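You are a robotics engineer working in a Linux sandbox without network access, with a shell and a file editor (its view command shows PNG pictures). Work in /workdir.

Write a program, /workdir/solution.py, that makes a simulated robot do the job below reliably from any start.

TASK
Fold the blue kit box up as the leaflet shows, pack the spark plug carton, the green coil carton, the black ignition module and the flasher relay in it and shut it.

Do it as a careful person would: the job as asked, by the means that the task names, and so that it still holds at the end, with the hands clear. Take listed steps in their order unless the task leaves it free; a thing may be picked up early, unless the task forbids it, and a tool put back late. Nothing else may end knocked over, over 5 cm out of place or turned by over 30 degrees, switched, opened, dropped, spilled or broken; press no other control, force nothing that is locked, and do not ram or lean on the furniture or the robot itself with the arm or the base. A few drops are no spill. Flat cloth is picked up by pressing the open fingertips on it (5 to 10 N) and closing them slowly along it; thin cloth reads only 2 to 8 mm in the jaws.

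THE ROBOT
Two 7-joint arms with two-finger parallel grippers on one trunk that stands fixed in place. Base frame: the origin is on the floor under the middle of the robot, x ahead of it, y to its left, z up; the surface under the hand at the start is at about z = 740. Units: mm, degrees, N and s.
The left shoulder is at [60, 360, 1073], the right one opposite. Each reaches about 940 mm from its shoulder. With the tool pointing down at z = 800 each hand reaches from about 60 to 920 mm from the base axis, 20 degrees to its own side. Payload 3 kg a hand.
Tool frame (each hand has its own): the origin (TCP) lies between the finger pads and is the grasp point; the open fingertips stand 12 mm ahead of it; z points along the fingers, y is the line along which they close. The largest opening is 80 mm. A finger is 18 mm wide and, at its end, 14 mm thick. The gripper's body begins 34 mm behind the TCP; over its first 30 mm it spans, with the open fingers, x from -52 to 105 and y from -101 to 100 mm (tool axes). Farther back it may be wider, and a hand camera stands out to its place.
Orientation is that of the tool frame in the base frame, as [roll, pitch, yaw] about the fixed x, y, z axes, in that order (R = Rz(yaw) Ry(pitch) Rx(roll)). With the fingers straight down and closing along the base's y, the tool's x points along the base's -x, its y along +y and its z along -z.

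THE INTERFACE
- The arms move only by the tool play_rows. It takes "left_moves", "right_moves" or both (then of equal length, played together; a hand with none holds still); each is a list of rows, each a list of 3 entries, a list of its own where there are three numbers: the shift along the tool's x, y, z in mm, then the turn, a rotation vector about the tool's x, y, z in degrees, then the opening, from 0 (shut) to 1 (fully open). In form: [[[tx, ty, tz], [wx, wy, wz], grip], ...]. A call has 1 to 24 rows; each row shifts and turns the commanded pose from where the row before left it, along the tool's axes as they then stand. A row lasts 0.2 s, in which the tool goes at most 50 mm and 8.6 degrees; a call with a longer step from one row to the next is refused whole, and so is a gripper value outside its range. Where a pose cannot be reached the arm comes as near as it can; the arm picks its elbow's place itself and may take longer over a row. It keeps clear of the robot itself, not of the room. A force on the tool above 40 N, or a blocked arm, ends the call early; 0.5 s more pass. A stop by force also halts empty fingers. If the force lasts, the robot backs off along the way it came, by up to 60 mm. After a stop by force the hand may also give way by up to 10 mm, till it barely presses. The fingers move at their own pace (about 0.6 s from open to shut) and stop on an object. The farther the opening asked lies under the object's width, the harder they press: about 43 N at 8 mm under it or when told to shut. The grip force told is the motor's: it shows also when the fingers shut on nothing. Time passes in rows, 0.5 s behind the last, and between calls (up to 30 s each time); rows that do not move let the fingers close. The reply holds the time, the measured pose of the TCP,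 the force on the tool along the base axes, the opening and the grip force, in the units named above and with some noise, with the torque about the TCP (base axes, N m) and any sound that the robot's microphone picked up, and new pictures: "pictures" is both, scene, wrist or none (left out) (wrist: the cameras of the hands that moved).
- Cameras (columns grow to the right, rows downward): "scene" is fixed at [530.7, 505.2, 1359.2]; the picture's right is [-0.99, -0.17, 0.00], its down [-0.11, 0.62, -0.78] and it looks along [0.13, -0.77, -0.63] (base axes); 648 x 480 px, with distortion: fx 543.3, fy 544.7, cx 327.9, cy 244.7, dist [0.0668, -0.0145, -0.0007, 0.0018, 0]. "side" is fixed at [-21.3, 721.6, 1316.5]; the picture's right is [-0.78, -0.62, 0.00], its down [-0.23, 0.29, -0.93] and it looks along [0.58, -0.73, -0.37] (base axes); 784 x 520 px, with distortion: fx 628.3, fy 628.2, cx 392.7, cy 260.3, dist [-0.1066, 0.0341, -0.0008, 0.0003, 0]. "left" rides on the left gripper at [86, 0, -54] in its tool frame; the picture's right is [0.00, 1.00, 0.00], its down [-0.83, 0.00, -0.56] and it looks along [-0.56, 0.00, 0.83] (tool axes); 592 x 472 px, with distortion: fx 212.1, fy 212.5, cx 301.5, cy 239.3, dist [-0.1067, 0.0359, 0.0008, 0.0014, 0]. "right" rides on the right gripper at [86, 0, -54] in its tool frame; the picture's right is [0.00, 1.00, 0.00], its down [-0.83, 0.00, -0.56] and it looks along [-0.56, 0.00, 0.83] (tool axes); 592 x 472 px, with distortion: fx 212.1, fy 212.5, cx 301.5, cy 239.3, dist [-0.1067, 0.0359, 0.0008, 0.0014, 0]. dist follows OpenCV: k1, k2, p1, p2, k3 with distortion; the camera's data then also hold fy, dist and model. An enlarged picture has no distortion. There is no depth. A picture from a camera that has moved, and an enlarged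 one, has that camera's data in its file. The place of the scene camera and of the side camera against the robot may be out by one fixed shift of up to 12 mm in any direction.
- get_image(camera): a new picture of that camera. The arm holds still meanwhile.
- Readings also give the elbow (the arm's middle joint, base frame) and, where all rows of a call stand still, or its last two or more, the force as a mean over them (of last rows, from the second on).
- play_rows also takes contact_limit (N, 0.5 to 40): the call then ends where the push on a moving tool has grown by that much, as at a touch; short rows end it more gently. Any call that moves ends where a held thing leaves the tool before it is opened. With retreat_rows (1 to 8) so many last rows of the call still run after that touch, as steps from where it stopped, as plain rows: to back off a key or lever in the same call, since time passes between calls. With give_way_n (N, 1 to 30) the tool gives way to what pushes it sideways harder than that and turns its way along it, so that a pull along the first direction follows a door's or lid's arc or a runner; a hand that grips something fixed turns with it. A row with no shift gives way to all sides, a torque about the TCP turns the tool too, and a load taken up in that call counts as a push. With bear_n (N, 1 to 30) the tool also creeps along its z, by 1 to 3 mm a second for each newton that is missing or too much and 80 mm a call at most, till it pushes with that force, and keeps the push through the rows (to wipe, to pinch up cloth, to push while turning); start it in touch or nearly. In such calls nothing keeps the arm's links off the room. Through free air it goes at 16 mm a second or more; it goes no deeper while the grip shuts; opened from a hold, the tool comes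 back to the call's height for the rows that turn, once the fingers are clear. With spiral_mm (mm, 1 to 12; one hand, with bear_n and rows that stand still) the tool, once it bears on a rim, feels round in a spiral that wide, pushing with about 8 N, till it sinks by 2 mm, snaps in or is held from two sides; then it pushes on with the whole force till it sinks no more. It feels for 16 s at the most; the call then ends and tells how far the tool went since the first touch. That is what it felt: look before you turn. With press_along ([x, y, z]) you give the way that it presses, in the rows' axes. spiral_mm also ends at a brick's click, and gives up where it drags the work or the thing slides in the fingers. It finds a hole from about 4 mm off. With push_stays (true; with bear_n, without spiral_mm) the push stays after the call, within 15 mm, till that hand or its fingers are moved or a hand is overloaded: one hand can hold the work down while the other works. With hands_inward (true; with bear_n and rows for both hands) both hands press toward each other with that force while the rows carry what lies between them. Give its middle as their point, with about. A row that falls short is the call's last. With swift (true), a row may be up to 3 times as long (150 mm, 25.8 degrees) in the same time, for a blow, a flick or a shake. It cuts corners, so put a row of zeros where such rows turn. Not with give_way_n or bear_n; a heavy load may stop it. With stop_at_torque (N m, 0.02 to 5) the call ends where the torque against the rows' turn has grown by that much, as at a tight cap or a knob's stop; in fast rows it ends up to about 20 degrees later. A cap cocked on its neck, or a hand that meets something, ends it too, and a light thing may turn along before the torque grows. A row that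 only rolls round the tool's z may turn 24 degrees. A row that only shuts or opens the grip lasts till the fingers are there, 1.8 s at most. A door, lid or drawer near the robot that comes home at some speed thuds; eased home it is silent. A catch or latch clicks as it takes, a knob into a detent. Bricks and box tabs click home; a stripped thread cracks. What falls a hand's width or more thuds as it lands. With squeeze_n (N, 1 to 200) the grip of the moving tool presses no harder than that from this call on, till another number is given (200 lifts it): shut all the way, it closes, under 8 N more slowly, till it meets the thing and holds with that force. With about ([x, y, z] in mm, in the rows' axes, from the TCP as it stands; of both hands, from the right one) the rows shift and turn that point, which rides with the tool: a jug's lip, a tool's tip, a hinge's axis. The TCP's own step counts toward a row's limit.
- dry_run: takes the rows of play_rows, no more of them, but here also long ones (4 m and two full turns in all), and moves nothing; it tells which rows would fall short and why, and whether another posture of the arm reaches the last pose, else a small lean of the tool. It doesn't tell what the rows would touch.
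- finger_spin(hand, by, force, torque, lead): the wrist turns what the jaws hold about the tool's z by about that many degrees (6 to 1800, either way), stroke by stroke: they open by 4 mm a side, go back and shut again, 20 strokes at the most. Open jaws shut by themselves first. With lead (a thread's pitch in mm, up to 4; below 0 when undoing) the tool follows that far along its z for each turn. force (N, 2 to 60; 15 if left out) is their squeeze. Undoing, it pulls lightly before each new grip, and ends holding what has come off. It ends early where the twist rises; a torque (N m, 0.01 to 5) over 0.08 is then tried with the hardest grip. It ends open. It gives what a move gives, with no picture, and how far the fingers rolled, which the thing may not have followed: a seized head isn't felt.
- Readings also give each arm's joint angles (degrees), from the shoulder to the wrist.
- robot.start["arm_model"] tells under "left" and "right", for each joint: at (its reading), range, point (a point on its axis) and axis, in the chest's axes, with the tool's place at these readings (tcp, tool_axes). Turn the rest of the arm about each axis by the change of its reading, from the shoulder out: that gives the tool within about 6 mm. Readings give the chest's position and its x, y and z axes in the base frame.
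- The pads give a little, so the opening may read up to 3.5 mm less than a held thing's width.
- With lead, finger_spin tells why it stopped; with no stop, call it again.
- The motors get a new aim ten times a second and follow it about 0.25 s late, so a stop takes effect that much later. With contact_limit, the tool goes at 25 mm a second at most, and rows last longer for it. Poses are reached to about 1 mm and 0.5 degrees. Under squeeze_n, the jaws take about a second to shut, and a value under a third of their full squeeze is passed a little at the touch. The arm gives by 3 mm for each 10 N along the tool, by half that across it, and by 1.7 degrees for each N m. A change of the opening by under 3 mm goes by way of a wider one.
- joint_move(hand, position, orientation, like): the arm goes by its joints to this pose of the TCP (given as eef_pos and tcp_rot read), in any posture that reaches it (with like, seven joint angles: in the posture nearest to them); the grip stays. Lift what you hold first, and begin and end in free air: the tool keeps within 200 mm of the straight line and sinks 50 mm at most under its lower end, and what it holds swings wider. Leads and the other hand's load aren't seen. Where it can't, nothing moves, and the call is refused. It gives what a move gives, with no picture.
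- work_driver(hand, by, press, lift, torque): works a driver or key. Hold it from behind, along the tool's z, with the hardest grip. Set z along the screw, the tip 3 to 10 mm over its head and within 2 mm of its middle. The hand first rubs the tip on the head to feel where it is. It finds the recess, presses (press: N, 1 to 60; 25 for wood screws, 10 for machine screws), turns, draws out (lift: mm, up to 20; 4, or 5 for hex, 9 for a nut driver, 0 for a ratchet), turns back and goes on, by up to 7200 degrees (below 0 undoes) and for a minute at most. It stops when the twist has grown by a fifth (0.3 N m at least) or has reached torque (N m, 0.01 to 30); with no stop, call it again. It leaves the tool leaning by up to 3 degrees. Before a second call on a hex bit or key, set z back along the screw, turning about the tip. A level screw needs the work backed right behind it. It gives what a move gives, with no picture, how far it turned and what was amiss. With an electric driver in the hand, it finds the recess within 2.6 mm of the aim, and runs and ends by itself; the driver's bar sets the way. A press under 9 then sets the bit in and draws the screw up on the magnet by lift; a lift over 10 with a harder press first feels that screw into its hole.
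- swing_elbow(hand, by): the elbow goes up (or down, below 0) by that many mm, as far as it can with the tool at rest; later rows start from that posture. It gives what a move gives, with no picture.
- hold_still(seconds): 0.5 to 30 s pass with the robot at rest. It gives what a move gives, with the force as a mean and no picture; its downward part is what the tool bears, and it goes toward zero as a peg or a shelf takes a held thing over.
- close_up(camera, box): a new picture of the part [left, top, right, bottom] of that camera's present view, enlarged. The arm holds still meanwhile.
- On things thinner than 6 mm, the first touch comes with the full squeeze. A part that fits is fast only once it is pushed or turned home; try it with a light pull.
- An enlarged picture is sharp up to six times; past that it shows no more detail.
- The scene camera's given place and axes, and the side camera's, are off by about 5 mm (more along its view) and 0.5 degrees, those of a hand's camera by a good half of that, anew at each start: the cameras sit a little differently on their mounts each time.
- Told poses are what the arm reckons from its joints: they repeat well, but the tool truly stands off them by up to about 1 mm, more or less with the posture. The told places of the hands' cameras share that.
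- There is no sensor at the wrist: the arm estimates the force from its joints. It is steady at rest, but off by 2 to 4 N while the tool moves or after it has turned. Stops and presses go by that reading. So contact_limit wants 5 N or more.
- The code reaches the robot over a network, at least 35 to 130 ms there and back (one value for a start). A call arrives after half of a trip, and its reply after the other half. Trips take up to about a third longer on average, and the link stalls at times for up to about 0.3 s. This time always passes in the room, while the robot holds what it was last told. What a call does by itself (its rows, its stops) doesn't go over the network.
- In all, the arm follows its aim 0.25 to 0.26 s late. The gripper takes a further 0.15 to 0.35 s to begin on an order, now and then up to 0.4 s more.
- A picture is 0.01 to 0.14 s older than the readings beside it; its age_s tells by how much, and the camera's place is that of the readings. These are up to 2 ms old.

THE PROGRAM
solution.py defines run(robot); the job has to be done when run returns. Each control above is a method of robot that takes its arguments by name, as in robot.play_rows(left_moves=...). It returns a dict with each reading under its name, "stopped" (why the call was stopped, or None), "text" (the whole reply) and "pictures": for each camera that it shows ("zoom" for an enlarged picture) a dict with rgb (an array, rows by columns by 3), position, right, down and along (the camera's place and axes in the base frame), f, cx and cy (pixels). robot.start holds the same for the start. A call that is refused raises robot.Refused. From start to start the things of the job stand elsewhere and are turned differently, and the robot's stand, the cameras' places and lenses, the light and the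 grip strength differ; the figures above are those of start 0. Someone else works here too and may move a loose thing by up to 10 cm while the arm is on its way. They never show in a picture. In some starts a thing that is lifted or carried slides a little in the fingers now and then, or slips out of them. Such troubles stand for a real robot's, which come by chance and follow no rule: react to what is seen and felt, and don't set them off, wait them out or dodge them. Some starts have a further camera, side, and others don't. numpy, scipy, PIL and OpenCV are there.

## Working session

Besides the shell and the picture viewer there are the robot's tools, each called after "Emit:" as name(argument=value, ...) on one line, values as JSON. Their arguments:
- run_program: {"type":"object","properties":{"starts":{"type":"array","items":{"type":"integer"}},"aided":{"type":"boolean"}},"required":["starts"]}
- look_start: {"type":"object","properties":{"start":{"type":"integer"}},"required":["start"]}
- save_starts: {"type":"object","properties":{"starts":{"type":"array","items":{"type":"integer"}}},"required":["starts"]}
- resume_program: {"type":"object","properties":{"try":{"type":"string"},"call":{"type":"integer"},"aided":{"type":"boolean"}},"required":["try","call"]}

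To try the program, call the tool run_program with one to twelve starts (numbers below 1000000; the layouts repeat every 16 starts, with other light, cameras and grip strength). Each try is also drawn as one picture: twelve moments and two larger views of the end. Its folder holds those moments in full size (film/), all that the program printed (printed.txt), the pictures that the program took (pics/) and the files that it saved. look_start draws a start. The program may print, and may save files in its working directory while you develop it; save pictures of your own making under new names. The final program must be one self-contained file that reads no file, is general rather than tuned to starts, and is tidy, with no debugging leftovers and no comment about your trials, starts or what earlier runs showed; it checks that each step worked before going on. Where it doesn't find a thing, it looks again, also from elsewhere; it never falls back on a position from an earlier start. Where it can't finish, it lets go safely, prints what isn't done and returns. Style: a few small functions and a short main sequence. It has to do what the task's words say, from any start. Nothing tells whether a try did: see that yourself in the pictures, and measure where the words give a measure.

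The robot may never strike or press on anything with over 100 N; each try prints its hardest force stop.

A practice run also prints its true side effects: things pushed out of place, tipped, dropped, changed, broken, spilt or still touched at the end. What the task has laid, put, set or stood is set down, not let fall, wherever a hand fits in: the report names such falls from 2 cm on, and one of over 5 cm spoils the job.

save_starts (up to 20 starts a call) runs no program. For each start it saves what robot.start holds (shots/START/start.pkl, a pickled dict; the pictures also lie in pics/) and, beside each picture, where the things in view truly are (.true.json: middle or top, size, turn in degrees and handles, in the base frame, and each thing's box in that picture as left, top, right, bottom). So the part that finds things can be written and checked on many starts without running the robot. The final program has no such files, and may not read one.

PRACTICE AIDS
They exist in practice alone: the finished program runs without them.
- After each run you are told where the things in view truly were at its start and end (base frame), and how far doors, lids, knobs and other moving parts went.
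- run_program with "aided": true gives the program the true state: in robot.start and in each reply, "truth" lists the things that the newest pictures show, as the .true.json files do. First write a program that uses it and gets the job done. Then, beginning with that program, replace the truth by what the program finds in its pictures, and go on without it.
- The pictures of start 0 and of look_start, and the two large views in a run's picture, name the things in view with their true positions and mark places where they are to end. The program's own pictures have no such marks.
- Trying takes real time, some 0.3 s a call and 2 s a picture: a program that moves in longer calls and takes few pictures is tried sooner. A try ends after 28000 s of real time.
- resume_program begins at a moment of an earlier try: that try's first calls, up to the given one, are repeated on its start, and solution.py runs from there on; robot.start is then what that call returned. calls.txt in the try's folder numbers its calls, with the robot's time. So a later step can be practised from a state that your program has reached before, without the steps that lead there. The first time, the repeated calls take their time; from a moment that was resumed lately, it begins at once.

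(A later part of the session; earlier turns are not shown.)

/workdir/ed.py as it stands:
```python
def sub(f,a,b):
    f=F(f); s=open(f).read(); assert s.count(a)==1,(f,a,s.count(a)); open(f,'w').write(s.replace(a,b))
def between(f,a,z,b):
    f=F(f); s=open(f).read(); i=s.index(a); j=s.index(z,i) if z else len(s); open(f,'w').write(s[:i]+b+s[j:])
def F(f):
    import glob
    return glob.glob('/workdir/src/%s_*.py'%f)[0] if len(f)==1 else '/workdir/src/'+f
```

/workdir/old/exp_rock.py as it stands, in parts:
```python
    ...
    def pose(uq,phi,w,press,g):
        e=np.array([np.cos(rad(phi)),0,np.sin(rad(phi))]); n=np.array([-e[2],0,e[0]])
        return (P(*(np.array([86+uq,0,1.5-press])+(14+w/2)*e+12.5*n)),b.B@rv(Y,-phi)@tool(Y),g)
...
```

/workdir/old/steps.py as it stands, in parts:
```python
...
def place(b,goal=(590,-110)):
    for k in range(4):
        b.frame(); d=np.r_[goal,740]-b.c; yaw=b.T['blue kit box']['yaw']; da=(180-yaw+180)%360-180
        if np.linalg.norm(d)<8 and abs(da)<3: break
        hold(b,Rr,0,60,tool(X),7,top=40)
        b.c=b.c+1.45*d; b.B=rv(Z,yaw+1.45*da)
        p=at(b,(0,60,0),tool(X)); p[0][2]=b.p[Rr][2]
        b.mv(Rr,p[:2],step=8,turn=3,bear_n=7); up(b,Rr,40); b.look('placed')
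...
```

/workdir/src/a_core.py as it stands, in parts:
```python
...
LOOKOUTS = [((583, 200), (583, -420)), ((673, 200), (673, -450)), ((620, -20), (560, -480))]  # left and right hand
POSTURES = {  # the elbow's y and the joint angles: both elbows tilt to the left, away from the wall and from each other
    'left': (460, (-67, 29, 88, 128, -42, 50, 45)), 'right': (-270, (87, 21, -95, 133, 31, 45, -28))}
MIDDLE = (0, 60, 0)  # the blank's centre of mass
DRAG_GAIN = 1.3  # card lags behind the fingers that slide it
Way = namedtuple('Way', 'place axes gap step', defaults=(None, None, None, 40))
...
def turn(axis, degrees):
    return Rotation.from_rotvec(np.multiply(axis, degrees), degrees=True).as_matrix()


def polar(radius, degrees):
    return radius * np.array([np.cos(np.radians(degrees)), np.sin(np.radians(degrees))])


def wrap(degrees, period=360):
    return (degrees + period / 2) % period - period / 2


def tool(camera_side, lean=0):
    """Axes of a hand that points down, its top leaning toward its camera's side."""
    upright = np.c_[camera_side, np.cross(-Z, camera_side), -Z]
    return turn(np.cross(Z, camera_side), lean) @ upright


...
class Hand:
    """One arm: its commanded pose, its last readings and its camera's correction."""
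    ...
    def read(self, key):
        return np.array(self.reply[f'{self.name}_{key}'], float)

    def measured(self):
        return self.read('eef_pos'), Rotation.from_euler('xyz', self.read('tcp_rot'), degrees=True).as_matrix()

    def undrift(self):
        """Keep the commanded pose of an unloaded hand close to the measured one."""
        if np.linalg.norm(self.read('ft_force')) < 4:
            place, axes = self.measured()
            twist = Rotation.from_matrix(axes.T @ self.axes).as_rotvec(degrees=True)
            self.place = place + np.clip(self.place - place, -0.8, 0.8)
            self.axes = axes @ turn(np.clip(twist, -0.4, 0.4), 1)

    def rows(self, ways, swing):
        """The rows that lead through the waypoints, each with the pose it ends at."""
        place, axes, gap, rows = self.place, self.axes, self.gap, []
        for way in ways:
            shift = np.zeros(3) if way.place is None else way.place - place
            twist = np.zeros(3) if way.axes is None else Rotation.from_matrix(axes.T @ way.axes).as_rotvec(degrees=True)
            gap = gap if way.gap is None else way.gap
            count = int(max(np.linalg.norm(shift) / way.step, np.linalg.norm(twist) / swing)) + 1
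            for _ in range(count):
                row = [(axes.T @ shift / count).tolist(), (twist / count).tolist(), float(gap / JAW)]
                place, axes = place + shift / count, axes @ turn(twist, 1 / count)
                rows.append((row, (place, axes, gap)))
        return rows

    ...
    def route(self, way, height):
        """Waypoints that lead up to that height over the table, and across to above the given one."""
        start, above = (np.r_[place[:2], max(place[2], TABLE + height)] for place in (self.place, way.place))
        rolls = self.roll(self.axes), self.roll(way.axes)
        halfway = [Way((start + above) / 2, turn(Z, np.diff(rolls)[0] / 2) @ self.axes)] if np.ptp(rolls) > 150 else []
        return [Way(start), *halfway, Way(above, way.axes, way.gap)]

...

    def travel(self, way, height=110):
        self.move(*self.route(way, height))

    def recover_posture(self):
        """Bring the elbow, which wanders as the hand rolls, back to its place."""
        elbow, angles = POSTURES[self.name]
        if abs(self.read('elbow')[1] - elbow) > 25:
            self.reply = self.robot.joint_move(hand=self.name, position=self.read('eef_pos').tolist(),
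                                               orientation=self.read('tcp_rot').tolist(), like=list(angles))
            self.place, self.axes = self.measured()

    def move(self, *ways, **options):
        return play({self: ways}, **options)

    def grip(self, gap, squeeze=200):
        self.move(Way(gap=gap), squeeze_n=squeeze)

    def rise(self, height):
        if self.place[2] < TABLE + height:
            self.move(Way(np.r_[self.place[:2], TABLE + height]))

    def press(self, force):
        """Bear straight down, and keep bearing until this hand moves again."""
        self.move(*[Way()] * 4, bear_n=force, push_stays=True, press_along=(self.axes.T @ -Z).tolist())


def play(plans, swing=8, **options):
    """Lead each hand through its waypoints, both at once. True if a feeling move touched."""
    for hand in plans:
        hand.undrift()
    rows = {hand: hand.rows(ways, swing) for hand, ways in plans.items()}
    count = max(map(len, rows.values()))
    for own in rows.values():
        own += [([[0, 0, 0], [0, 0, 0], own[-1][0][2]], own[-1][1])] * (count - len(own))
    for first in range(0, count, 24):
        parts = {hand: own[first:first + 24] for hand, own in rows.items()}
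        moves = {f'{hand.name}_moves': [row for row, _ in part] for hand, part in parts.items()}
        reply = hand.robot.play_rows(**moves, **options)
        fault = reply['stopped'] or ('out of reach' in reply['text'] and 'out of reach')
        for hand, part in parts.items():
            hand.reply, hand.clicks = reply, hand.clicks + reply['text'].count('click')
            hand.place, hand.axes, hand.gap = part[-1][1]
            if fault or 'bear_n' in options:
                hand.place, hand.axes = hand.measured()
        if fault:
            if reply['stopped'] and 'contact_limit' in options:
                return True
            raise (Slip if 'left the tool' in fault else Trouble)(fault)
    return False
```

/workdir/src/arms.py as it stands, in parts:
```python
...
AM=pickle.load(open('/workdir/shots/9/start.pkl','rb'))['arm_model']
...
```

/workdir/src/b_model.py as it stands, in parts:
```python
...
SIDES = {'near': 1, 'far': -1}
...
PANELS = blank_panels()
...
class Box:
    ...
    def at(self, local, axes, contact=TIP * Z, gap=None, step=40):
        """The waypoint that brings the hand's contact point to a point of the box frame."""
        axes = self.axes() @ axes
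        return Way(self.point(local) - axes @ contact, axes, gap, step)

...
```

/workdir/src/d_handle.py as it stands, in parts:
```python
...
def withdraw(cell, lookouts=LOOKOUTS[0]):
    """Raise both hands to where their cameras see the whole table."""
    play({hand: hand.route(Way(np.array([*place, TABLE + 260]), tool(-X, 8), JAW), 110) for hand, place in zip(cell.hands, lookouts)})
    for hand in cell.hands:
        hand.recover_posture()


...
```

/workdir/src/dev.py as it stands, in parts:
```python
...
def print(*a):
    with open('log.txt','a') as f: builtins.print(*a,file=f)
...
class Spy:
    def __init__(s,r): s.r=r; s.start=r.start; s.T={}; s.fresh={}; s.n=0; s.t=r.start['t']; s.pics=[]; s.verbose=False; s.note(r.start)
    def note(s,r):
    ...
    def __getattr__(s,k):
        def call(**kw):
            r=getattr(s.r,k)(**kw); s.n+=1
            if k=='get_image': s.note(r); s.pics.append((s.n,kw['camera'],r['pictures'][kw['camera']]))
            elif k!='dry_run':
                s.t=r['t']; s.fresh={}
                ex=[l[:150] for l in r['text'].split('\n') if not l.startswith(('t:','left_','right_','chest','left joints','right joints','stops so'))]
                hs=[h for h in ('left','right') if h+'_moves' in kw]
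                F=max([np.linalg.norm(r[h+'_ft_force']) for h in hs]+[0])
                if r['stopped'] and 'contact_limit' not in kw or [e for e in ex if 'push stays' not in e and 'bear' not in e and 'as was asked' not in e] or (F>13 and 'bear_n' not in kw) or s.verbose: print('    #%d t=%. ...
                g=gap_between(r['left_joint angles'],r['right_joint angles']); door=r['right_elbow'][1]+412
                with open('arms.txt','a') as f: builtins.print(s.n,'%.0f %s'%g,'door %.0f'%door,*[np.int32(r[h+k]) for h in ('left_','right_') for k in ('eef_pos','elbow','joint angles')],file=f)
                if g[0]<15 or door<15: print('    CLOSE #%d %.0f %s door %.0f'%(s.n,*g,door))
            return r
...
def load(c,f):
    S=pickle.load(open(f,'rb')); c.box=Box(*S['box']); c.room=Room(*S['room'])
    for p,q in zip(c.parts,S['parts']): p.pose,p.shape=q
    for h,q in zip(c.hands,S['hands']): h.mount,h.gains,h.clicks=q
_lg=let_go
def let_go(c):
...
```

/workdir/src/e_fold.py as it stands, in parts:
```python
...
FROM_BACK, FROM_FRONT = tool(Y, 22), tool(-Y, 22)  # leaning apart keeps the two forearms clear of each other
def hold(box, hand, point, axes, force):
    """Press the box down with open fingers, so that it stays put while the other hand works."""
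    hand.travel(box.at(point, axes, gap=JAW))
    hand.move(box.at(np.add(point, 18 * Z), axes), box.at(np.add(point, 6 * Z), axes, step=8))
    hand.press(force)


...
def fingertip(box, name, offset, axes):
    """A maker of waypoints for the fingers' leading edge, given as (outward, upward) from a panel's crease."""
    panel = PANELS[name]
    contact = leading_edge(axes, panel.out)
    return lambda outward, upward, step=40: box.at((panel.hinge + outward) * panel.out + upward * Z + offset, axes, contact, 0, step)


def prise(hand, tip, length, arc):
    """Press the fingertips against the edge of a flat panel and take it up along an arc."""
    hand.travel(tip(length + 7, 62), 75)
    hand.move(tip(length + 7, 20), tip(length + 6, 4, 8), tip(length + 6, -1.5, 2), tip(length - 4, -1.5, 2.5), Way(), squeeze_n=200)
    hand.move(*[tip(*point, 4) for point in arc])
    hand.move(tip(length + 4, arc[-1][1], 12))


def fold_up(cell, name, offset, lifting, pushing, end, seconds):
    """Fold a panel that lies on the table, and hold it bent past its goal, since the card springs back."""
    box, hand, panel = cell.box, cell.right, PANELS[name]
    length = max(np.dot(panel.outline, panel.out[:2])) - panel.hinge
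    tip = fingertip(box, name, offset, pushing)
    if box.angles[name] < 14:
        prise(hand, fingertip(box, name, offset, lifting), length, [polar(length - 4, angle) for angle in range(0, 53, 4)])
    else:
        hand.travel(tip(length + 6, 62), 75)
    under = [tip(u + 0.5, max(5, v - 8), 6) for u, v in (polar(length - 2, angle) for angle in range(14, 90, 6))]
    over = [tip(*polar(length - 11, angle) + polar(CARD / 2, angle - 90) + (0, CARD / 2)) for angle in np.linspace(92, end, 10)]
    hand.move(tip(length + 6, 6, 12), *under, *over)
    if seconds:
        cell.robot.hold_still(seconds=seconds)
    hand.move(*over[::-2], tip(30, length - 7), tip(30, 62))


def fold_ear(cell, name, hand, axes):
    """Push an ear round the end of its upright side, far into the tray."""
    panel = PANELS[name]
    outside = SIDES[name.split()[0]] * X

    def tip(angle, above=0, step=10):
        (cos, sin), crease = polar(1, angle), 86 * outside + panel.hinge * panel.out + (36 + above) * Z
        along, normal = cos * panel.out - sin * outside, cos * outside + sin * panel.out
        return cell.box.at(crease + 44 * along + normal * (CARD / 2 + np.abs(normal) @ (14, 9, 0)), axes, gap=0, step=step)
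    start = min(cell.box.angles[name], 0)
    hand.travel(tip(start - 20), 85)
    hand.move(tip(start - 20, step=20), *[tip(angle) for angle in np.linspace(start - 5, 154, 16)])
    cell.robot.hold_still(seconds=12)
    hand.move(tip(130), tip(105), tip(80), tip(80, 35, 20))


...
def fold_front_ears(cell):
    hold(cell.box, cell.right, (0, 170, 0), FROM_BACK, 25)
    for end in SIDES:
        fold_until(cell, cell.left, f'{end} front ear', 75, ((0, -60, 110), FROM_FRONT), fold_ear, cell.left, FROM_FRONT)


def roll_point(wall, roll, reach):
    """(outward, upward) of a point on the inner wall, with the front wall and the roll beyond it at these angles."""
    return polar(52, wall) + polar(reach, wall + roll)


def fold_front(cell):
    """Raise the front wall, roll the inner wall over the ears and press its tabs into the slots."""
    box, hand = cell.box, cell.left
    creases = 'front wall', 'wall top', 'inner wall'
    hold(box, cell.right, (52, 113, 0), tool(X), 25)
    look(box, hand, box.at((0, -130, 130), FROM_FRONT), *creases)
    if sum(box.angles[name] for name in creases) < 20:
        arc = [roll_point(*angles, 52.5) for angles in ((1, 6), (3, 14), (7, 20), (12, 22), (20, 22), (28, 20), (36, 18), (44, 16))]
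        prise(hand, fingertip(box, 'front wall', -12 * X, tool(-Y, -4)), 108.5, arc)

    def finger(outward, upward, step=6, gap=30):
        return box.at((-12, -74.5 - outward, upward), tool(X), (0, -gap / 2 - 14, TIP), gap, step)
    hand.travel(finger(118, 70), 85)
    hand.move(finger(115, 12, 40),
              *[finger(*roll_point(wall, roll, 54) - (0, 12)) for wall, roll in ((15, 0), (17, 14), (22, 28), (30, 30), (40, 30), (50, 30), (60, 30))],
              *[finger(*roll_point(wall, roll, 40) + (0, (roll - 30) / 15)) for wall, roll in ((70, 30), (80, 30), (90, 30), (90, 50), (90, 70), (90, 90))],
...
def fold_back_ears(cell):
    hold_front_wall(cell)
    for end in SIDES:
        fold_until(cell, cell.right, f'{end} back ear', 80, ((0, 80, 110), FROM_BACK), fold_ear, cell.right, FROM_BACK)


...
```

```bash
cd /workdir
cat > x1.py <<'E'
def tp(c):
    SPY.get_image(camera='right'); t=SPY.T['blue kit box']; c.box.pose=np.r_[t['centre'][:2],t['yaw']]; return c.box.pose.copy()
def exp(c):
    load(c,'/workdir/runs/058_start9/state2.pkl'); h=c.right; b=c.box; withdraw(c); tp(c)
    hold(b,c.left,108*Y,tool(-X),28)
    for name,lean,z in (('far side',22,-1.5),('far side',22,-5),('near side',22,-1.5),('near side',15,-1.5)):
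        for over in (2,3.5,5.5,8):
            tip=fingertip(b,name,-54*Y,tool(-Y,lean)); L=52.5
            if over==2: h.travel(tip(L+7,62),75); h.move(tip(L+7,20))
            p=tp(c)
            h.move(tip(L+6,4,8),tip(L+6,z,2),Way(),Way()); F0=h.read('ft_force')
            h.move(tip(L-over,z,2.5),Way()); F1=h.read('ft_force')
            h.move(*[tip(*(polar(L-over,a)+(0,z+1.5)),4) for a in (0,4,8,12)]); F2=h.read('ft_force'); q=tp(c)
            print(name,lean,z,over,'ang',SPY.fresh.get(name,{}).get('now'),F0,F1-F0,F2-F0,'moved',q-p)
            h.move(tip(L+7,12,12))
E
./mx x1.py
```

```text
(no output)
```

Emit:
resume_program(try="058_start9", call=77, aided=true)

```text
start 9: the program ran to its end; ended at 131 s after 7 calls; force stops 0; side effects: room door leaf is still touched; kit box is still touched; kit box lid is still touched; picture: runs/061_start9/film.png
truly, at the start (base frame, mm): blue kit box middle [667.0, -218.0, 741.0], turned -6.0 degrees; spark plug carton middle [727.0, -511.0, 752.0], turned -112.0 degrees; blue kit box inside top [667.0, -217.0, 742.0], turned -6.0 degrees; green coil carton middle [570.0, -546.0, 762.0], turned -95.0 degrees; black ignition module middle [673.0, 182.0, 751.0], turned -128.0 degrees; flasher relay middle [547.0, 131.0, 760.0], turned -85.0 degrees; blue kit box lid flap middle [695.0, 71.0, 741.0], turned to 0.0 degrees (shut 90.0, open 0.0); blue kit box left lid wing middle [584.0, -8.0, 741.0], turned to 0.0 degrees (shut 90.0, open 0.0); blue kit box lid middle [686.0, -22.0, 741.0], turned to 0.0 degrees (shut 90.0, open 0.0); blue kit box left front ear middle [546.0, -308.0, 741.0], turned to -0.0 degrees (shut 90.0, open 0.0); blue kit box left back ear middle [566.0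, -108.0, 741.0], turned to 0.0 degrees (shut 90.0, open 0.0); blue kit box inner wall middle [652.0, -375.0, 741.0], turned to -0.0 degrees (shut 90.0, open 0.0); blue kit box wall top middle [654.0, -347.0, 741.0], turned to -0.0 degrees (shut 90.0, open 0.0); blue kit box right lid wing middle [789.0, -28.0, 741.0], turned to 0.0 degrees (shut 90.0, open 0.0); blue kit box back wall middle [677.0, -118.0, 741.0], turned to -0.0 degrees (shut 90.0, open 0.0); blue kit box left side middle [555.0, -207.0, 741.0], turned to -0.0 degrees (shut 90.0, open 0.0)
truly, at the end (base frame, mm): blue kit box middle [601.0, -231.0, 741.0], turned -6.0 degrees; spark plug carton middle [726.0, -551.0, 752.0], turned 90.0 degrees; blue kit box inside top [601.0, -230.0, 742.0], turned -6.0 degrees; green coil carton middle [570.0, -546.0, 762.0], turned -95.0 degrees; black ignition module middle [673.0, 182.0, 751.0], turned -128.0 degrees; flasher relay middle [543.0, 190.0, 760.0], turned -56.0 degrees; blue kit box back wall middle [611.0, -131.0, 741.0], turned to -0.0 degrees (shut 90.0, open 0.0); blue kit box lid middle [621.0, -35.0, 741.0], turned to 0.0 degrees (shut 90.0, open 0.0); blue kit box left front ear middle [479.0, -321.0, 741.0], turned to 0.0 degrees (shut 90.0, open 0.0); blue kit box left side middle [489.0, -220.0, 741.0], turned to 0.2 degrees (shut 90.0, open 0.0); blue kit box right back ear middle [722.0, -143.0, 741.0], turned to 0.1 degrees (shut 90.0, open 0.0); blue kit box left back ear middle [500.0, -121.0, 741.0], turned to 0.2 degrees (shut 90.0, open 0.0); blue kit box right lid wing middle [723.0, -41.0, 741.0], turned to 0.2 degrees (shut 90.0, open 0.0); blue kit box left lid wing middle [519.0, -21.0, 741.0], turned to 0.2 degrees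 (shut 90.0, open 0.0); blue kit box right side middle [712.0, -243.0, 741.0], turned to 0.1 degrees (shut 90.0, open 0.0); blue kit box front wall middle [590.0, -332.0, 741.0], turned to -0.0 degrees (shut 90.0, open 0.0)
truly, parts that move: blue kit box lid flap turns from 90 (shut) to 0 (open) degrees: 0 at the start, 0 to 0 on the way, 0 at the end; blue kit box left lid wing turns from 90 (shut) to 0 (open) degrees: 0 at the start, 0 to 0.2 on the way, 0.2 at the end; blue kit box lid turns from 90 (shut) to 0 (open) degrees: 0 at the start, 0 to 0 on the way, 0 at the end; blue kit box left front ear turns from 90 (shut) to 0 (open) degrees: -0 at the start, -0 to -0 on the way, 0 at the end; blue kit box left back ear turns from 90 (shut) to 0 (open) degrees: 0 at the start, 0 to 0.2 on the way, 0.2 at the end; blue kit box inner wall turns from 90 (shut) to 0 (open) degrees: -0 at the start, -0 to -0 on the way, 0 at the end; blue kit box wall top turns from 90 (shut) to 0 (open) degrees: -0 at the start, -0 to -0 on the way, 0 at the end; blue kit box right lid wing turns from 90 (shut) to 0 (open) degrees: 0 at the start, 0 to 0.2 on the way, 0.2 at the end
```

```bash
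cd /workdir && ./lg 250 "None"
```

```text
/workdir/runs/061_start9
    #7 t=131 stopped in row 12 (right hand): the arm was blocke ['the right forearm leant on something, up to 63 N', 'hardest press of base, trunk or arm so far: 55 N', 'stopped in row 12 (right hand): the arm was blocked (forearm on something outsid
    CLOSE #7 93 hand/hand door -15
back (most recent call last):
  File "solution.py", line 1232, in run
    try: exp(c)
         ~~~^^^
  File "solution.py", line 1222, in exp
    if over==2: h.travel(tip(L+7,62),75); h.move(tip(L+7,20))
                ~~~~~~~~^^^^^^^^^^^^^^^^
  File "solution.py", line 122, in travel
    self.move(*self.route(way, height))
    ~~~~~~~~~^^^^^^^^^^^^^^^^^^^^^^^^^^
  File "solution.py", line 133, in move
    return play({self: ways}, **options)
  File "solution.py", line 168, in play
    raise (Slip if 'left the tool' in fault else Trouble)(fault)
<run_path>.Trouble: stopped in row 12 (right hand): the arm was blocked (forearm on something outside); the commanded pose is now the measured one
```

```bash
cd /workdir && cat runs/061*/arms.txt | tail -3; awk '$5<75 || $2<45' runs/060*/arms.txt | cut -c1-220 | head -30
```

```text
5 157 col/hand door 138 [ 609 -123  758] [ 362  248 1125] [  9  70  46  73 -53  58  58] [ 583 -419  999] [ 145 -274 1376] [ 87  17 -95 133  27  43 -26]
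6 157 col/hand door 138 [ 611 -124  753] [ 362  243 1121] [ 10  71  46  72 -53  57  58] [ 582 -419  999] [ 145 -274 1376] [ 87  17 -95 133  27  43 -26]
7 93 hand/hand door -15 [ 613 -125  753] [ 360  242 1121] [ 10  71  45  72 -53  58  58] [ 438 -265  822] [ 193 -427 1363] [ 122  -17 -114  159   28    8 -104]
```

```bash
cd /workdir && python3 - <<'E'
from ed import *
between('a',"POSTURES =","MIDDLE =","""ELBOW_TILT = {'left': 135, 'right': 115}  # to the left, which keeps the forearms off the wall and off each other
""")
between('a',"    def travel(self","    def move(self,",'''    def travel(self, way, height=110):
        self.move(*self.route(way, height), roaming=True)

    def posture(self, angles):
        """The tool's pose at these joint angles, followed by how far the elbow lies left of the shoulder-wrist line."""
        model, axes, origin, joints = self.robot.start['arm_model'][self.name], np.eye(3), np.zeros(3), []
        for angle, zero, point, axis in zip(angles, model['at'], model['point'], model['axis']):
            joints.append(axes @ point + origin)
            axes = axes @ turn(axis, angle - zero)
            origin = joints[-1] - axes @ point
        leftward = np.cross(Z, joints[6] - joints[0])
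        return np.r_[joints[6], 300 * axes.ravel(), (joints[3] - joints[0]) @ leftward / np.linalg.norm(leftward)]

    def mind_elbow(self):
        """The elbow wanders as the hand turns; swing it back while the tool stays where it is."""
        angles = self.read('joint angles')
        *pose, tilt = self.posture(angles)
        if abs(tilt - ELBOW_TILT[self.name]) > 40:
            for goal in np.linspace(tilt, ELBOW_TILT[self.name], 6):
                angles = least_squares(lambda trial: self.posture(trial) - [*pose, goal], angles, method='lm').x
            orientation = Rotation.from_matrix(self.axes).as_euler('xyz', degrees=True)
            with suppress(self.robot.Refused):
                self.reply = self.robot.joint_move(hand=self.name, position=self.place.tolist(),
                                                   orientation=orientation.tolist(), like=angles.tolist())

''')
sub('a',"def play(plans, swing=8, **options):","def play(plans, swing=8, roaming=False, **options):")
sub('a',"    count = max(map(len, rows.values()))\n","    count, batch = max(map(len, rows.values())), 6 if roaming else 24\n")
sub('a',"range(0, count, 24):","range(0, count, batch):"); sub('a',"first + 24]","first + batch]")
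sub('a',"""else Trouble)(fault)
""","""else Trouble)(fault)
        for hand in plans if roaming else ():
            hand.mind_elbow()
""")
sub('d',"""zip(cell.hands, lookouts)})
    for hand in cell.hands:
        hand.recover_posture()
""","""zip(cell.hands, lookouts)}, roaming=True)
""")
sub('d',"JAW), 110) for hand","JAW), 110)\n          for hand")
between('e',"def fold_ear(","    panel = PANELS[name]\n    outside",'''def pinch_ear(cell, name):
    """Pinch a front ear and swing it far into the tray; pushed, it would tip its side over and jam."""
    box, hand, sign = cell.box, cell.left, SIDES[name.split()[0]]

    def pinch(angle, gap=0):
        spin = turn(Z, -sign * angle)
        return box.at((86.5 * sign, -72, 36) - 45 * spin @ Y, spin @ tool(-Y), gap=gap, step=20)
    start = box.angles[name]
    hand.travel(pinch(start, 40), 85)
    hand.move(pinch(start, 40))
    hand.grip(0, squeeze=20)
    hand.move(*map(pinch, np.linspace(start, 154, 22)))
    cell.robot.hold_still(seconds=8)
    hand.move(*map(pinch, np.linspace(154, 88, 10)))
    hand.grip(24)


def push_ear(cell, name):
    """Push a back ear round the end of its side, far into the tray."""
''')
sub('e',"    panel = PANELS[name]\n    outside = SIDES[name.split()[0]] * X","    hand, panel, outside = cell.right, PANELS[name], SIDES[name.split()[0]] * X")
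sub('e',"(14, 9, 0)), axes, gap=0","(14, 9, 0)), FROM_BACK, gap=0")
sub('e',"fold_ear, cell.left, FROM_FRONT)","pinch_ear)"); sub('e',"fold_ear, cell.right, FROM_BACK)","push_ear)")
sub('dev.py',"s.start=r.start; s.T={}","s.start={'arm_model':AM,**r.start}; s.Refused=r.Refused; s.T={}")
sub('dev.py',"            r=getattr(s.r,k)(**kw); s.n+=1","            s.n+=1\n            try: r=getattr(s.r,k)(**kw)\n            except s.Refused as e: print('    REFUSED #%d'%s.n,k,str(e)[:200]); raise")
sub('dev.py',"builtins.print(s.n,'%.0f %s'%g,'door %.0f'%door,","builtins.print(s.n,'%.0f %s'%g,'door %.0f'%door,k[0],")
E
./mx x1.py
```

```text
(no output)
```

Emit:
resume_program(try="058_start9", call=77, aided=true)

```text
start 9: the program ran to its end; ended at 122 s after 5 calls; force stops 0; side effects: none; picture: runs/062_start9/film.png
truly, at the start (base frame, mm): blue kit box middle [667.0, -218.0, 741.0], turned -6.0 degrees; spark plug carton middle [727.0, -511.0, 752.0], turned -112.0 degrees; blue kit box inside top [667.0, -217.0, 742.0], turned -6.0 degrees; green coil carton middle [570.0, -546.0, 762.0], turned -95.0 degrees; black ignition module middle [673.0, 182.0, 751.0], turned -128.0 degrees; flasher relay middle [547.0, 131.0, 760.0], turned -85.0 degrees; blue kit box lid flap middle [695.0, 71.0, 741.0], turned to 0.0 degrees (shut 90.0, open 0.0); blue kit box left lid wing middle [584.0, -8.0, 741.0], turned to 0.0 degrees (shut 90.0, open 0.0); blue kit box lid middle [686.0, -22.0, 741.0], turned to 0.0 degrees (shut 90.0, open 0.0); blue kit box left front ear middle [546.0, -308.0, 741.0], turned to -0.0 degrees (shut 90.0, open 0.0); blue kit box left back ear middle [566.0, -108.0, 741.0], turned to 0.0 degrees (shut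 90.0, open 0.0); blue kit box inner wall middle [652.0, -375.0, 741.0], turned to -0.0 degrees (shut 90.0, open 0.0); blue kit box wall top middle [654.0, -347.0, 741.0], turned to -0.0 degrees (shut 90.0, open 0.0); blue kit box right lid wing middle [789.0, -28.0, 741.0], turned to 0.0 degrees (shut 90.0, open 0.0); blue kit box back wall middle [677.0, -118.0, 741.0], turned to -0.0 degrees (shut 90.0, open 0.0); blue kit box left side middle [555.0, -207.0, 741.0], turned to -0.0 degrees (shut 90.0, open 0.0)
truly, at the end (base frame, mm): blue kit box middle [598.0, -230.0, 741.0], turned -6.0 degrees; spark plug carton middle [726.0, -551.0, 752.0], turned 90.0 degrees; blue kit box inside top [599.0, -228.0, 742.0], turned -6.0 degrees; green coil carton middle [570.0, -546.0, 762.0], turned -95.0 degrees; black ignition module middle [673.0, 182.0, 751.0], turned -128.0 degrees; flasher relay middle [543.0, 190.0, 760.0], turned -56.0 degrees; blue kit box lid middle [619.0, -33.0, 741.0], turned to 0.0 degrees (shut 90.0, open 0.0); blue kit box back wall middle [609.0, -129.0, 741.0], turned to -0.0 degrees (shut 90.0, open 0.0); blue kit box left lid wing middle [517.0, -19.0, 741.0], turned to 0.1 degrees (shut 90.0, open 0.0); blue kit box right lid wing middle [721.0, -40.0, 741.0], turned to 0.1 degrees (shut 90.0, open 0.0); blue kit box left back ear middle [498.0, -119.0, 741.0], turned to 0.2 degrees (shut 90.0, open 0.0); blue kit box lid flap middle [628.0, 59.0, 741.0], turned to 0.0 degrees (shut 90.0, open 0.0); blue kit box right back ear middle [720.0, -142.0, 741.0], turned to 0.1 degrees (shut 90.0, open 0.0); blue kit box left side middle [487.0, -218.0, 741.0], turned to 0.1 degrees (shut 90.0, open 0.0); blue kit box right side middle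 [710.0, -241.0, 741.0], turned to 0.1 degrees (shut 90.0, open 0.0); blue kit box inner wall middle [582.0, -386.0, 741.0], turned to 0.0 degrees (shut 90.0, open 0.0)
truly, parts that move: blue kit box lid flap turns from 90 (shut) to 0 (open) degrees: 0 at the start, 0 to 0 on the way, 0 at the end; blue kit box left lid wing turns from 90 (shut) to 0 (open) degrees: 0 at the start, 0 to 0.1 on the way, 0.1 at the end; blue kit box lid turns from 90 (shut) to 0 (open) degrees: 0 at the start, 0 to 0 on the way, 0 at the end; blue kit box left front ear turns from 90 (shut) to 0 (open) degrees: -0 at the start, -0 to -0 on the way, 0 at the end; blue kit box left back ear turns from 90 (shut) to 0 (open) degrees: 0 at the start, 0 to 0.2 on the way, 0.2 at the end; blue kit box inner wall turns from 90 (shut) to 0 (open) degrees: -0 at the start, -0 to -0 on the way, 0 at the end; blue kit box wall top turns from 90 (shut) to 0 (open) degrees: -0 at the start, -0 to -0 on the way, 0 at the end; blue kit box right lid wing turns from 90 (shut) to 0 (open) degrees: 0 at the start, 0 to 0.1 on the way, 0.1 at the end
```

```bash
cd /workdir && ./lg 250 "None \[\]"; head -20 runs/062*/arms.txt | cut -c1-220
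```

```text
/workdir/runs/062_start9
    #5 t=122 None ['left hand out of reach, approached as far as the arm can: row 3 (row 3: joint 1 at its end (1 is at the shoulder); short by 29.0 mm and 1.0 degrees)'] l [604.3 -60.6 878.9] F[0.7 2.1 0.1] w80.0
 call last):
  File "solution.py", line 1264, in run
    try: exp(c)
         ~~~^^^
  File "solution.py", line 1250, in exp
    hold(b,c.left,108*Y,tool(-X),28)
    ~~~~^^^^^^^^^^^^^^^^^^^^^^^^^^^^
  File "solution.py", line 851, in hold
    hand.travel(box.at(point, axes, gap=JAW))
    ~~~~~~~~~~~^^^^^^^^^^^^^^^^^^^^^^^^^^^^^^
  File "solution.py", line 121, in travel
    self.move(*self.route(way, height), roaming=True)
    ~~~~~~~~~^^^^^^^^^^^^^^^^^^^^^^^^^^^^^^^^^^^^^^^^
  File "solution.py", line 146, in move
    return play({self: ways}, **options)
  File "solution.py", line 181, in play
    raise (Slip if 'left the tool' in fault else Trouble)(fault)
<run_path>.Trouble: out of reach

1 345 plate/plate door 138 p [ 582  199 1000] [ 139  310 1385] [ 89   4 -72 130   2  40  15] [ 583 -420  999] [ 145 -274 1376] [ 87  17 -95 133  27  43 -26]
2 377 hand/plate door 138 j [ 583  200 1000] [ 189  452 1358] [113 -24 -92 127 -37  49  43] [ 583 -419  999] [ 145 -274 1376] [ 88  17 -95 133  27  43 -26]
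4 243 hand/hand door 138 p [597  21 916] [ 317  383 1272] [ 158  -44 -117  107  -50   56   59] [ 583 -419  999] [ 145 -274 1376] [ 88  17 -95 133  27  43 -26]
5 177 col/plate door 138 p [604 -60 878] [ 386  369 1077] [163 -89 -89  89 -90  90  68] [ 583 -419  999] [ 145 -273 1376] [ 87  17 -95 133  27  43 -26]
```

```bash
cd /workdir && python3 - <<'E'
from ed import *
between('a',"        if abs(tilt - ELBOW","            orientation =","""        if abs(tilt - ELBOW_TILT[self.name]) > 40 or angles[1] < 0:
            for goal in np.linspace(tilt, ELBOW_TILT[self.name], 6):
                angles = least_squares(lambda trial: self.posture(trial) - [*pose, goal], angles, method='lm').x
            flip = 180 * (angles[1] < 0)  # the shoulder has two ways to point the upper arm
            like = [wrap(angles[0] + flip), abs(angles[1]), wrap(angles[2] + flip), *angles[3:]]
""")
sub('a',"like=angles.tolist()","like=[*map(float, like)]")
E
cat > t5.py <<'E'
from off import *
for s in range(16):
    S=pickle.load(open(f'shots/{s}/start.pkl','rb')); o=[]
    for n in ('left','right'):
        r=types.SimpleNamespace(start=S,Refused=KeyError,joint_move=lambda **k:o.append(np.int32(k['like'])) or S); h=Hand(r,n); t=time.time(); h.mind_elbow()
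    print(s,*o,'%.2f'%(time.time()-t))
E
python3 t5.py; ./mx x1.py
```

```text
0 [-28  37  73  96 -36  74  51] [ 114   24 -120  145   27   50  -26] 0.06
1 [-17  48  67  83 -45  78  52] [ 124   30 -138  141   21   64  -27] 0.05
2 [-61  28  86 115 -31  65  38] [ 102   22 -106  127   24   61  -18] 0.06
3 [-46  29  82 111 -32  67  47] [ 136   29 -136  142   22   61  -15] 0.05
4 [-40  36  67 102 -36  66  38] [ 133   27 -130  136   22   63  -10] 0.05
5 [-55  26  96 126 -30  60  57] [ 103   22 -109  134   25   56  -22] 0.06
6 [-69  28 118 131 -27  65  63] [ 121   30 -137  143   22   61  -30] 0.05
7 [-53  26  94 126 -31  59  58] [ 141   36 -146  148   20   65  -20] 0.04
8 [-50  26  92 126 -31  59  58] [ 124   27 -130  134   22   65  -19] 0.06
9 [-43  30  75 115 -33  61  47] [ 131   32 -140  151   24   56  -27] 0.05
10 [-155   33  133  140  -25   66   -6] [ 118   25 -124  141   25   55  -23] 0.06
11 [-37  31  69 113 -35  60  48] [ 93  22 -96 124  25  61 -16] 0.06
12 [-30  39  64  97 -38  68  44] [ 141   28 -133  149   25   54  -11] 0.05
13 [-70  28 118 131 -27  65  63] [ 134   28 -132  153   27   50  -19] 0.03
14 [-63  26 101 129 -30  59  55] [ 132   30 -138  143   22   63  -21] 0.03
15 [-55  28  88 117 -31  65  47] [ 136   27 -131  137   22   63   -9] 0.03
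```

Emit:
resume_program(try="058_start9", call=77, aided=true)

```text
start 9: the program ran to its end; ended at 245 s after 114 calls; force stops 0; side effects: kit box is still touched; kit box lid is still touched; picture: runs/063_start9/film.png
truly, at the start (base frame, mm): blue kit box middle [667.0, -218.0, 741.0], turned -6.0 degrees; spark plug carton middle [727.0, -511.0, 752.0], turned -112.0 degrees; blue kit box inside top [667.0, -217.0, 742.0], turned -6.0 degrees; green coil carton middle [570.0, -546.0, 762.0], turned -95.0 degrees; black ignition module middle [673.0, 182.0, 751.0], turned -128.0 degrees; flasher relay middle [547.0, 131.0, 760.0], turned -85.0 degrees; blue kit box lid flap middle [695.0, 71.0, 741.0], turned to 0.0 degrees (shut 90.0, open 0.0); blue kit box left lid wing middle [584.0, -8.0, 741.0], turned to 0.0 degrees (shut 90.0, open 0.0); blue kit box lid middle [686.0, -22.0, 741.0], turned to 0.0 degrees (shut 90.0, open 0.0); blue kit box left front ear middle [546.0, -308.0, 741.0], turned to -0.0 degrees (shut 90.0, open 0.0); blue kit box left back ear middle [566.0, -108.0, 741.0], turned to 0.0 degrees (shut 90.0, open 0.0); blue kit box inner wall middle [652.0, -375.0, 741.0], turned to -0.0 degrees (shut 90.0, open 0.0); blue kit box wall top middle [654.0, -347.0, 741.0], turned to -0.0 degrees (shut 90.0, open 0.0); blue kit box right lid wing middle [789.0, -28.0, 741.0], turned to 0.0 degrees (shut 90.0, open 0.0); blue kit box back wall middle [677.0, -118.0, 741.0], turned to -0.0 degrees (shut 90.0, open 0.0); blue kit box left side middle [555.0, -207.0, 741.0], turned to -0.0 degrees (shut 90.0, open 0.0)
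truly, at the end (base frame, mm): blue kit box middle [601.0, -232.0, 741.0], turned -6.0 degrees; spark plug carton middle [726.0, -551.0, 752.0], turned 90.0 degrees; blue kit box inside top [602.0, -231.0, 742.0], turned -6.0 degrees; green coil carton middle [570.0, -546.0, 762.0], turned -95.0 degrees; black ignition module middle [673.0, 182.0, 751.0], turned -128.0 degrees; flasher relay middle [543.0, 190.0, 760.0], turned -56.0 degrees; blue kit box back wall middle [611.0, -132.0, 741.0], turned to -0.0 degrees (shut 90.0, open 0.0); blue kit box right side middle [713.0, -243.0, 741.0], turned to 0.0 degrees (shut 90.0, open 0.0); blue kit box right front ear middle [702.0, -344.0, 741.0], turned to 0.0 degrees (shut 90.0, open 0.0); blue kit box lid middle [621.0, -36.0, 741.0], turned to 0.0 degrees (shut 90.0, open 0.0); blue kit box left back ear middle [500.0, -122.0, 741.0], turned to 0.2 degrees (shut 90.0, open 0.0); blue kit box right back ear middle [723.0, -144.0, 741.0], turned to 0.2 degrees (shut 90.0, open 0.0); blue kit box left lid wing middle [519.0, -22.0, 741.0], turned to 0.3 degrees (shut 90.0, open 0.0); blue kit box right lid wing middle [724.0, -42.0, 741.0], turned to 0.3 degrees (shut 90.0, open 0.0); blue kit box left side middle [490.0, -221.0, 741.0], turned to 0.2 degrees (shut 90.0, open 0.0); blue kit box front wall middle [591.0, -333.0, 741.0], turned to 0.0 degrees (shut 90.0, open 0.0)
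truly, parts that move: blue kit box lid flap turns from 90 (shut) to 0 (open) degrees: 0 at the start, 0 to 0 on the way, 0 at the end; blue kit box left lid wing turns from 90 (shut) to 0 (open) degrees: 0 at the start, 0 to 0.3 on the way, 0.3 at the end; blue kit box lid turns from 90 (shut) to 0 (open) degrees: 0 at the start, 0 to 0.1 on the way, 0 at the end; blue kit box left front ear turns from 90 (shut) to 0 (open) degrees: -0 at the start, -0 to -0 on the way, 0 at the end; blue kit box left back ear turns from 90 (shut) to 0 (open) degrees: 0 at the start, 0 to 0.2 on the way, 0.2 at the end; blue kit box inner wall turns from 90 (shut) to 0 (open) degrees: -0 at the start, -0 to -0 on the way, -0 at the end; blue kit box wall top turns from 90 (shut) to 0 (open) degrees: -0 at the start, -0 to -0 on the way, 0 at the end; blue kit box right lid wing turns from 90 (shut) to 0 (open) degrees: 0 at the start, 0 to 0.3 on the way, 0.3 at the end
```

```bash
cd /workdir && ./lg 250 "None \[\]"; head -18 runs/063*/arms.txt | cut -c1-220
```

```text
/workdir/runs/063_start9
far side 22 -1.5 2 ang 0.4 [2.9 6.9 2.1] [-4.   1.2  1.7] [-0.5  0.7  1.4] moved [1. 0. 0.]
far side 22 -1.5 3.5 ang 12.0 [ 3.1 10.4  3. ] [-7.7 -3.7  2.1] [-5.  -2.3 -0.9] moved [ 1. -1.  0.]
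far side 22 -1.5 5.5 ang 11.8 [2.7 8.4 3.7] [-9.4 -0.5  1.4] [-6.2 -2.3 -1.4] moved [1. 0. 1.]
far side 22 -1.5 8 ang 11.8 [3.3 9.5 1.3] [-12.1  -1.7   4.3] [-9.7 -3.8  0.2] moved [3. 0. 0.]
far side 22 -5 2 ang 12.5 [ 3.1 10.3  4.6] [-4.7 -2.5 -3.1] [-3.9 -4.7 -4.1] moved [0. 0. 0.]
far side 22 -5 3.5 ang 12.2 [3.1 9.1 2.5] [-9.  -0.1  1.4] [-5.2 -0.5 -1. ] moved [0. 0. 0.]
far side 22 -5 5.5 ang 12.0 [3.6 9.1 2.3] [-11.8  -2.6   2.8] [-11.4  -0.6   0.8] moved [1. 0. 1.]
far side 22 -5 8 ang 11.9 [2.5 8.6 3.5] [-13.4  -2.2   1.6] [-8.7 -2.8 -1.6] moved [3. 0. 0.]
near side 22 -1.5 2 ang 11.0 [1.5 9.7 4.7] [ 2.7 -2.6  1.3] [ 3.  -3.1 -2.6] moved [0. 0. 0.]
near side 22 -1.5 3.5 ang 11.5 [2.5 8.2 6. ] [ 5.8 -1.9 -2.6] [ 4.1 -2.  -5.1] moved [-1.  0.  0.]
near side 22 -1.5 5.5 ang 11.7 [0.6 8.7 4.7] [ 8.9 -2.4 -2.6] [ 6.3 -4.  -4.3] moved [-2.  0.  0.]
near side 22 -1.5 8 ang 12.0 [4.4 7.9 5.3] [ 7.2 -2.7 -1.6] [ 4.2 -3.  -2.7] moved [-2.  0. -1.]
    CLOSE #92 9 col/plate door 194
    CLOSE #93 8 col/plate door 197
    CLOSE #94 13 col/plate door 198
near side 15 -1.5 2 ang 1.2 [4.  7.2 5.6] [ 1.  -0.3 -1.2] [-2.5  0.8 -4.4] moved [0. 0. 0.]
    CLOSE #98 10 col/plate door 192
    CLOSE #99 7 col/plate door 199
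    CLOSE #100 11 col/plate door 200
near side 15 -1.5 3.5 ang 12.1 [-1.1  7.6  8.3] [ 7.7  1.3 -1.6] [ 6.6 -0.4 -6.5] moved [0. 0. 0.]
    CLOSE #102 14 col/plate door 194
    CLOSE #104 10 col/plate door 192
    CLOSE #105 6 col/plate door 200
    CLOSE #106 12 col/plate door 201
near side 15 -1.5 5.5 ang 11.7 [1.4 6.8 7. ] [11.2 -1.4 -1.1] [ 7.8 -0.3 -4.2] moved [-1.  0.  0.]
    CLOSE #108 14 col/plate door 195
    CLOSE #110 9 col/plate door 193
    CLOSE #111 8 col/plate door 199
    CLOSE #112 11 col/plate door 202
near side 15 -1.5 8 ang 10.8 [-1.7  9.8  6.6] [15.8 -4.5 -3.1] [13.  -4.6 -3.9] moved [-2.  0. -1.]
1 345 plate/plate door 138 p [ 582  199 1000] [ 139  310 1385] [ 89   4 -72 130   2  40  15] [ 583 -420  999] [ 145 -274 1376] [ 87  17 -95 133  27  43 -26]
2 378 hand/plate door 138 j [ 582  199 1000] [ 189  452 1359] [-66  24  87 128 -36  49  42] [ 583 -419  999] [ 145 -274 1375] [ 87  17 -95 133  27  43 -25]
4 240 hand/hand door 139 p [597  20 917] [ 311  373 1279] [-19  42  59 107 -47  55  58] [ 583 -419  999] [ 145 -273 1376] [ 87  18 -95 133  27  43 -25]
5 138 col/plate door 138 p [ 609 -122  849] [ 352  260 1178] [  6  61  50  77 -49  63  58] [ 583 -419  999] [ 146 -274 1376] [ 87  17 -95 133  27  43 -25]
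6 156 col/hand door 138 p [ 608 -122  759] [ 362  248 1128] [  9  69  46  74 -53  57  58] [ 583 -419  999] [ 146 -274 1376] [ 87  17 -95 133  27  43 -25]
7 158 col/hand door 138 p [ 610 -123  753] [ 360  243 1124] [ 10  70  45  73 -53  57  58] [ 582 -419  999] [ 146 -274 1376] [ 87  17 -95 133  27  43 -25]
8 152 plate/hand door 91 p [ 610 -123  753] [ 361  244 1123] [ 10  70  45  73 -53  57  58] [ 515 -347  916] [ 130 -320 1389] [ 109    6 -107  149   38   27  -68]
9 152 col/plate door 161 j [ 610 -123  753] [ 360  243 1124] [ 10  70  45  73 -53  57  58] [ 515 -348  917] [ 129 -251 1372] [ 97  19 -94 147  55  36 -80]
10 89 hand/hand door 160 p [ 610 -123  753] [ 360  243 1124] [ 10  70  45  73 -53  57  58] [ 433 -263  817] [ 162 -252 1363] [  74   16  -58  153   79   34 -139]
11 78 hand/hand door 205 p [ 610 -123  753] [ 360  243 1124] [ 10  70  45  73 -53  57  58] [ 435 -263  775] [ 192 -207 1330] [  67   27  -50  149   90   39 -147]
13 75 plate/plate door 224 p [ 610 -123  753] [ 360  243 1124] [ 10  70  45  73 -53  57  58] [ 437 -264  753] [ 205 -188 1310] [  65   32  -47  147   95   42 -150]
14 72 hand/hand door 225 p [ 610 -123  753] [ 360  243 1124] [ 10  70  45  73 -53  57  58] [ 444 -264  753] [ 209 -187 1307] [  64   33  -47  146   94   42 -149]
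15 72 hand/hand door 217 p [ 610 -124  753] [ 361  243 1123] [ 10  70  45  73 -53  57  58] [ 446 -265  765] [ 202 -195 1316] [  65   30  -49  147   92   41 -148]
17 77 plate/plate door 213 p [ 610 -124  753] [ 361  243 1123] [ 10  70  45  73 -53  57  58] [ 437 -264  766] [ 197 -199 1321] [  66   29  -49  148   92   40 -148]
19 74 plate/plate door 223 p [ 610 -124  753] [ 361  243 1123] [ 10  70  45  72 -53  57  58] [ 438 -264  753] [ 206 -189 1310] [  64   32  -47  147   95   41 -150]
20 73 hand/hand door 227 p [ 611 -124  753] [ 361  243 1123] [ 10  70  45  72 -53  57  58] [ 446 -266  754] [ 209 -185 1304] [  65   33  -48  146   94   43 -149]
21 72 hand/hand door 219 p [ 611 -124  753] [ 361  243 1123] [ 10  70  45  72 -53  57  58] [ 448 -266  764] [ 203 -193 1314] [  66   31  -49  146   91   42 -147]
23 78 plate/plate door 214 p [ 611 -124  753] [ 361  243 1123] [ 10  70  45  72 -53  57  58] [ 438 -265  767] [ 197 -198 1321] [  67   29  -49  148   92   41 -148]
```

```bash
cd /workdir
python3 - <<'E'
from ed import *
sub('e',"tip(length - 4, -1.5, 2.5)","tip(length - 6, -1.5, 2.5)"); sub('e',"polar(length - 4, angle) for","polar(length - 6, angle) for"); sub('e',"roll_point(*angles, 52.5)","roll_point(*angles, 50.5)")
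between('a',"    def undrift(","    def rows(",'''    def undrift(self):
        """Bring the commanded pose of a hand in free air back to the measured one."""
        place, axes = self.measured()
        twist = Rotation.from_matrix(axes.T @ self.axes).as_rotvec(degrees=True)
        self.place = place + np.clip(self.place - place, -0.8, 0.8)
        self.axes = axes @ turn(np.clip(twist, -0.4, 0.4), 1)

''')
sub('a',"""    for hand in plans:
        hand.undrift()
""","")
sub('a',"""height), roaming=True)
""","""height), roaming=True)
        self.undrift()
""")
sub('dev.py',"_lg=let_go","""_ud=Hand.undrift
def ud(h):
    e=h.place-h.read('eef_pos'); _ud(h)
    if abs(e).max()>2: print('    drift #%d'%SPY.n,h.name[0],e)
Hand.undrift=ud
_lg=let_go""")
E
./mk 2 99 058_start9
```

```text
(no output)
```

Emit:
resume_program(try="058_start9", call=77, aided=true)

```text
start 9: the program ran to its end; ended at 115 s after 1 calls; force stops 0; side effects: none; picture: runs/064_start9/film.png
truly, at the start (base frame, mm): blue kit box middle [667.0, -218.0, 741.0], turned -6.0 degrees; spark plug carton middle [727.0, -511.0, 752.0], turned -112.0 degrees; blue kit box inside top [667.0, -217.0, 742.0], turned -6.0 degrees; green coil carton middle [570.0, -546.0, 762.0], turned -95.0 degrees; black ignition module middle [673.0, 182.0, 751.0], turned -128.0 degrees; flasher relay middle [547.0, 131.0, 760.0], turned -85.0 degrees; blue kit box lid flap middle [695.0, 71.0, 741.0], turned to 0.0 degrees (shut 90.0, open 0.0); blue kit box left lid wing middle [584.0, -8.0, 741.0], turned to 0.0 degrees (shut 90.0, open 0.0); blue kit box lid middle [686.0, -22.0, 741.0], turned to 0.0 degrees (shut 90.0, open 0.0); blue kit box left front ear middle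 [546.0, -308.0, 741.0], turned to -0.0 degrees (shut 90.0, open 0.0); blue kit box left back ear middle [566.0, -108.0, 741.0], turned to 0.0 degrees (shut 90.0, open 0.0); blue kit box inner wall middle [652.0, -375.0, 741.0], turned to -0.0 degrees (shut 90.0, open 0.0); blue kit box wall top middle [654.0, -347.0, 741.0], turned to -0.0 degrees (shut 90.0, open 0.0); blue kit box right lid wing middle [789.0, -28.0, 741.0], turned to 0.0 degrees (shut 90.0, open 0.0); blue kit box back wall middle [677.0, -118.0, 741.0], turned to -0.0 degrees (shut 90.0, open 0.0); blue kit box left side middle [555.0, -207.0, 741.0], turned to -0.0 degrees (shut 90.0, open 0.0)
truly, at the end (base frame, mm): blue kit box middle [598.0, -230.0, 741.0], turned -6.0 degrees; spark plug carton middle [726.0, -551.0, 752.0], turned 90.0 degrees; blue kit box inside top [599.0, -228.0, 742.0], turned -6.0 degrees; green coil carton middle [570.0, -546.0, 762.0], turned -95.0 degrees; black ignition module middle [673.0, 182.0, 751.0], turned -128.0 degrees; flasher relay middle [543.0, 190.0, 760.0], turned -56.0 degrees; blue kit box inner wall middle [582.0, -386.0, 741.0], turned to 0.0 degrees (shut 90.0, open 0.0); blue kit box wall top middle [585.0, -358.0, 741.0], turned to 0.0 degrees (shut 90.0, open 0.0); blue kit box front wall middle [588.0, -330.0, 741.0], turned to 0.1 degrees (shut 90.0, open 0.0); blue kit box right front ear middle [699.0, -342.0, 741.0], turned to 0.0 degrees (shut 90.0, open 0.0); blue kit box lid flap middle [628.0, 59.0, 741.0], turned to 0.0 degrees (shut 90.0, open 0.0); blue kit box left front ear middle [477.0, -319.0, 741.0], turned to 0.0 degrees (shut 90.0, open 0.0); blue kit box right side middle [710.0, -241.0, 741.0], turned to 0.1 degrees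 (shut 90.0, open 0.0); blue kit box left side middle [487.0, -218.0, 741.0], turned to 0.1 degrees (shut 90.0, open 0.0); blue kit box left lid wing middle [517.0, -19.0, 741.0], turned to 0.1 degrees (shut 90.0, open 0.0); blue kit box lid middle [619.0, -33.0, 741.0], turned to 0.0 degrees (shut 90.0, open 0.0)
truly, parts that move: blue kit box lid flap turns from 90 (shut) to 0 (open) degrees: 0 at the start, 0 to 0 on the way, 0 at the end; blue kit box left lid wing turns from 90 (shut) to 0 (open) degrees: 0 at the start, 0 to 0.1 on the way, 0.1 at the end; blue kit box lid turns from 90 (shut) to 0 (open) degrees: 0 at the start, 0 to 0 on the way, 0 at the end; blue kit box left front ear turns from 90 (shut) to 0 (open) degrees: -0 at the start, -0 to -0 on the way, 0 at the end; blue kit box left back ear turns from 90 (shut) to 0 (open) degrees: 0 at the start, 0 to 0 on the way, 0 at the end; blue kit box inner wall turns from 90 (shut) to 0 (open) degrees: -0 at the start, -0 to -0 on the way, 0 at the end; blue kit box wall top turns from 90 (shut) to 0 (open) degrees: -0 at the start, -0 to -0 on the way, 0 at the end; blue kit box right lid wing turns from 90 (shut) to 0 (open) degrees: 0 at the start, 0 to 0 on the way, 0 at the end
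```

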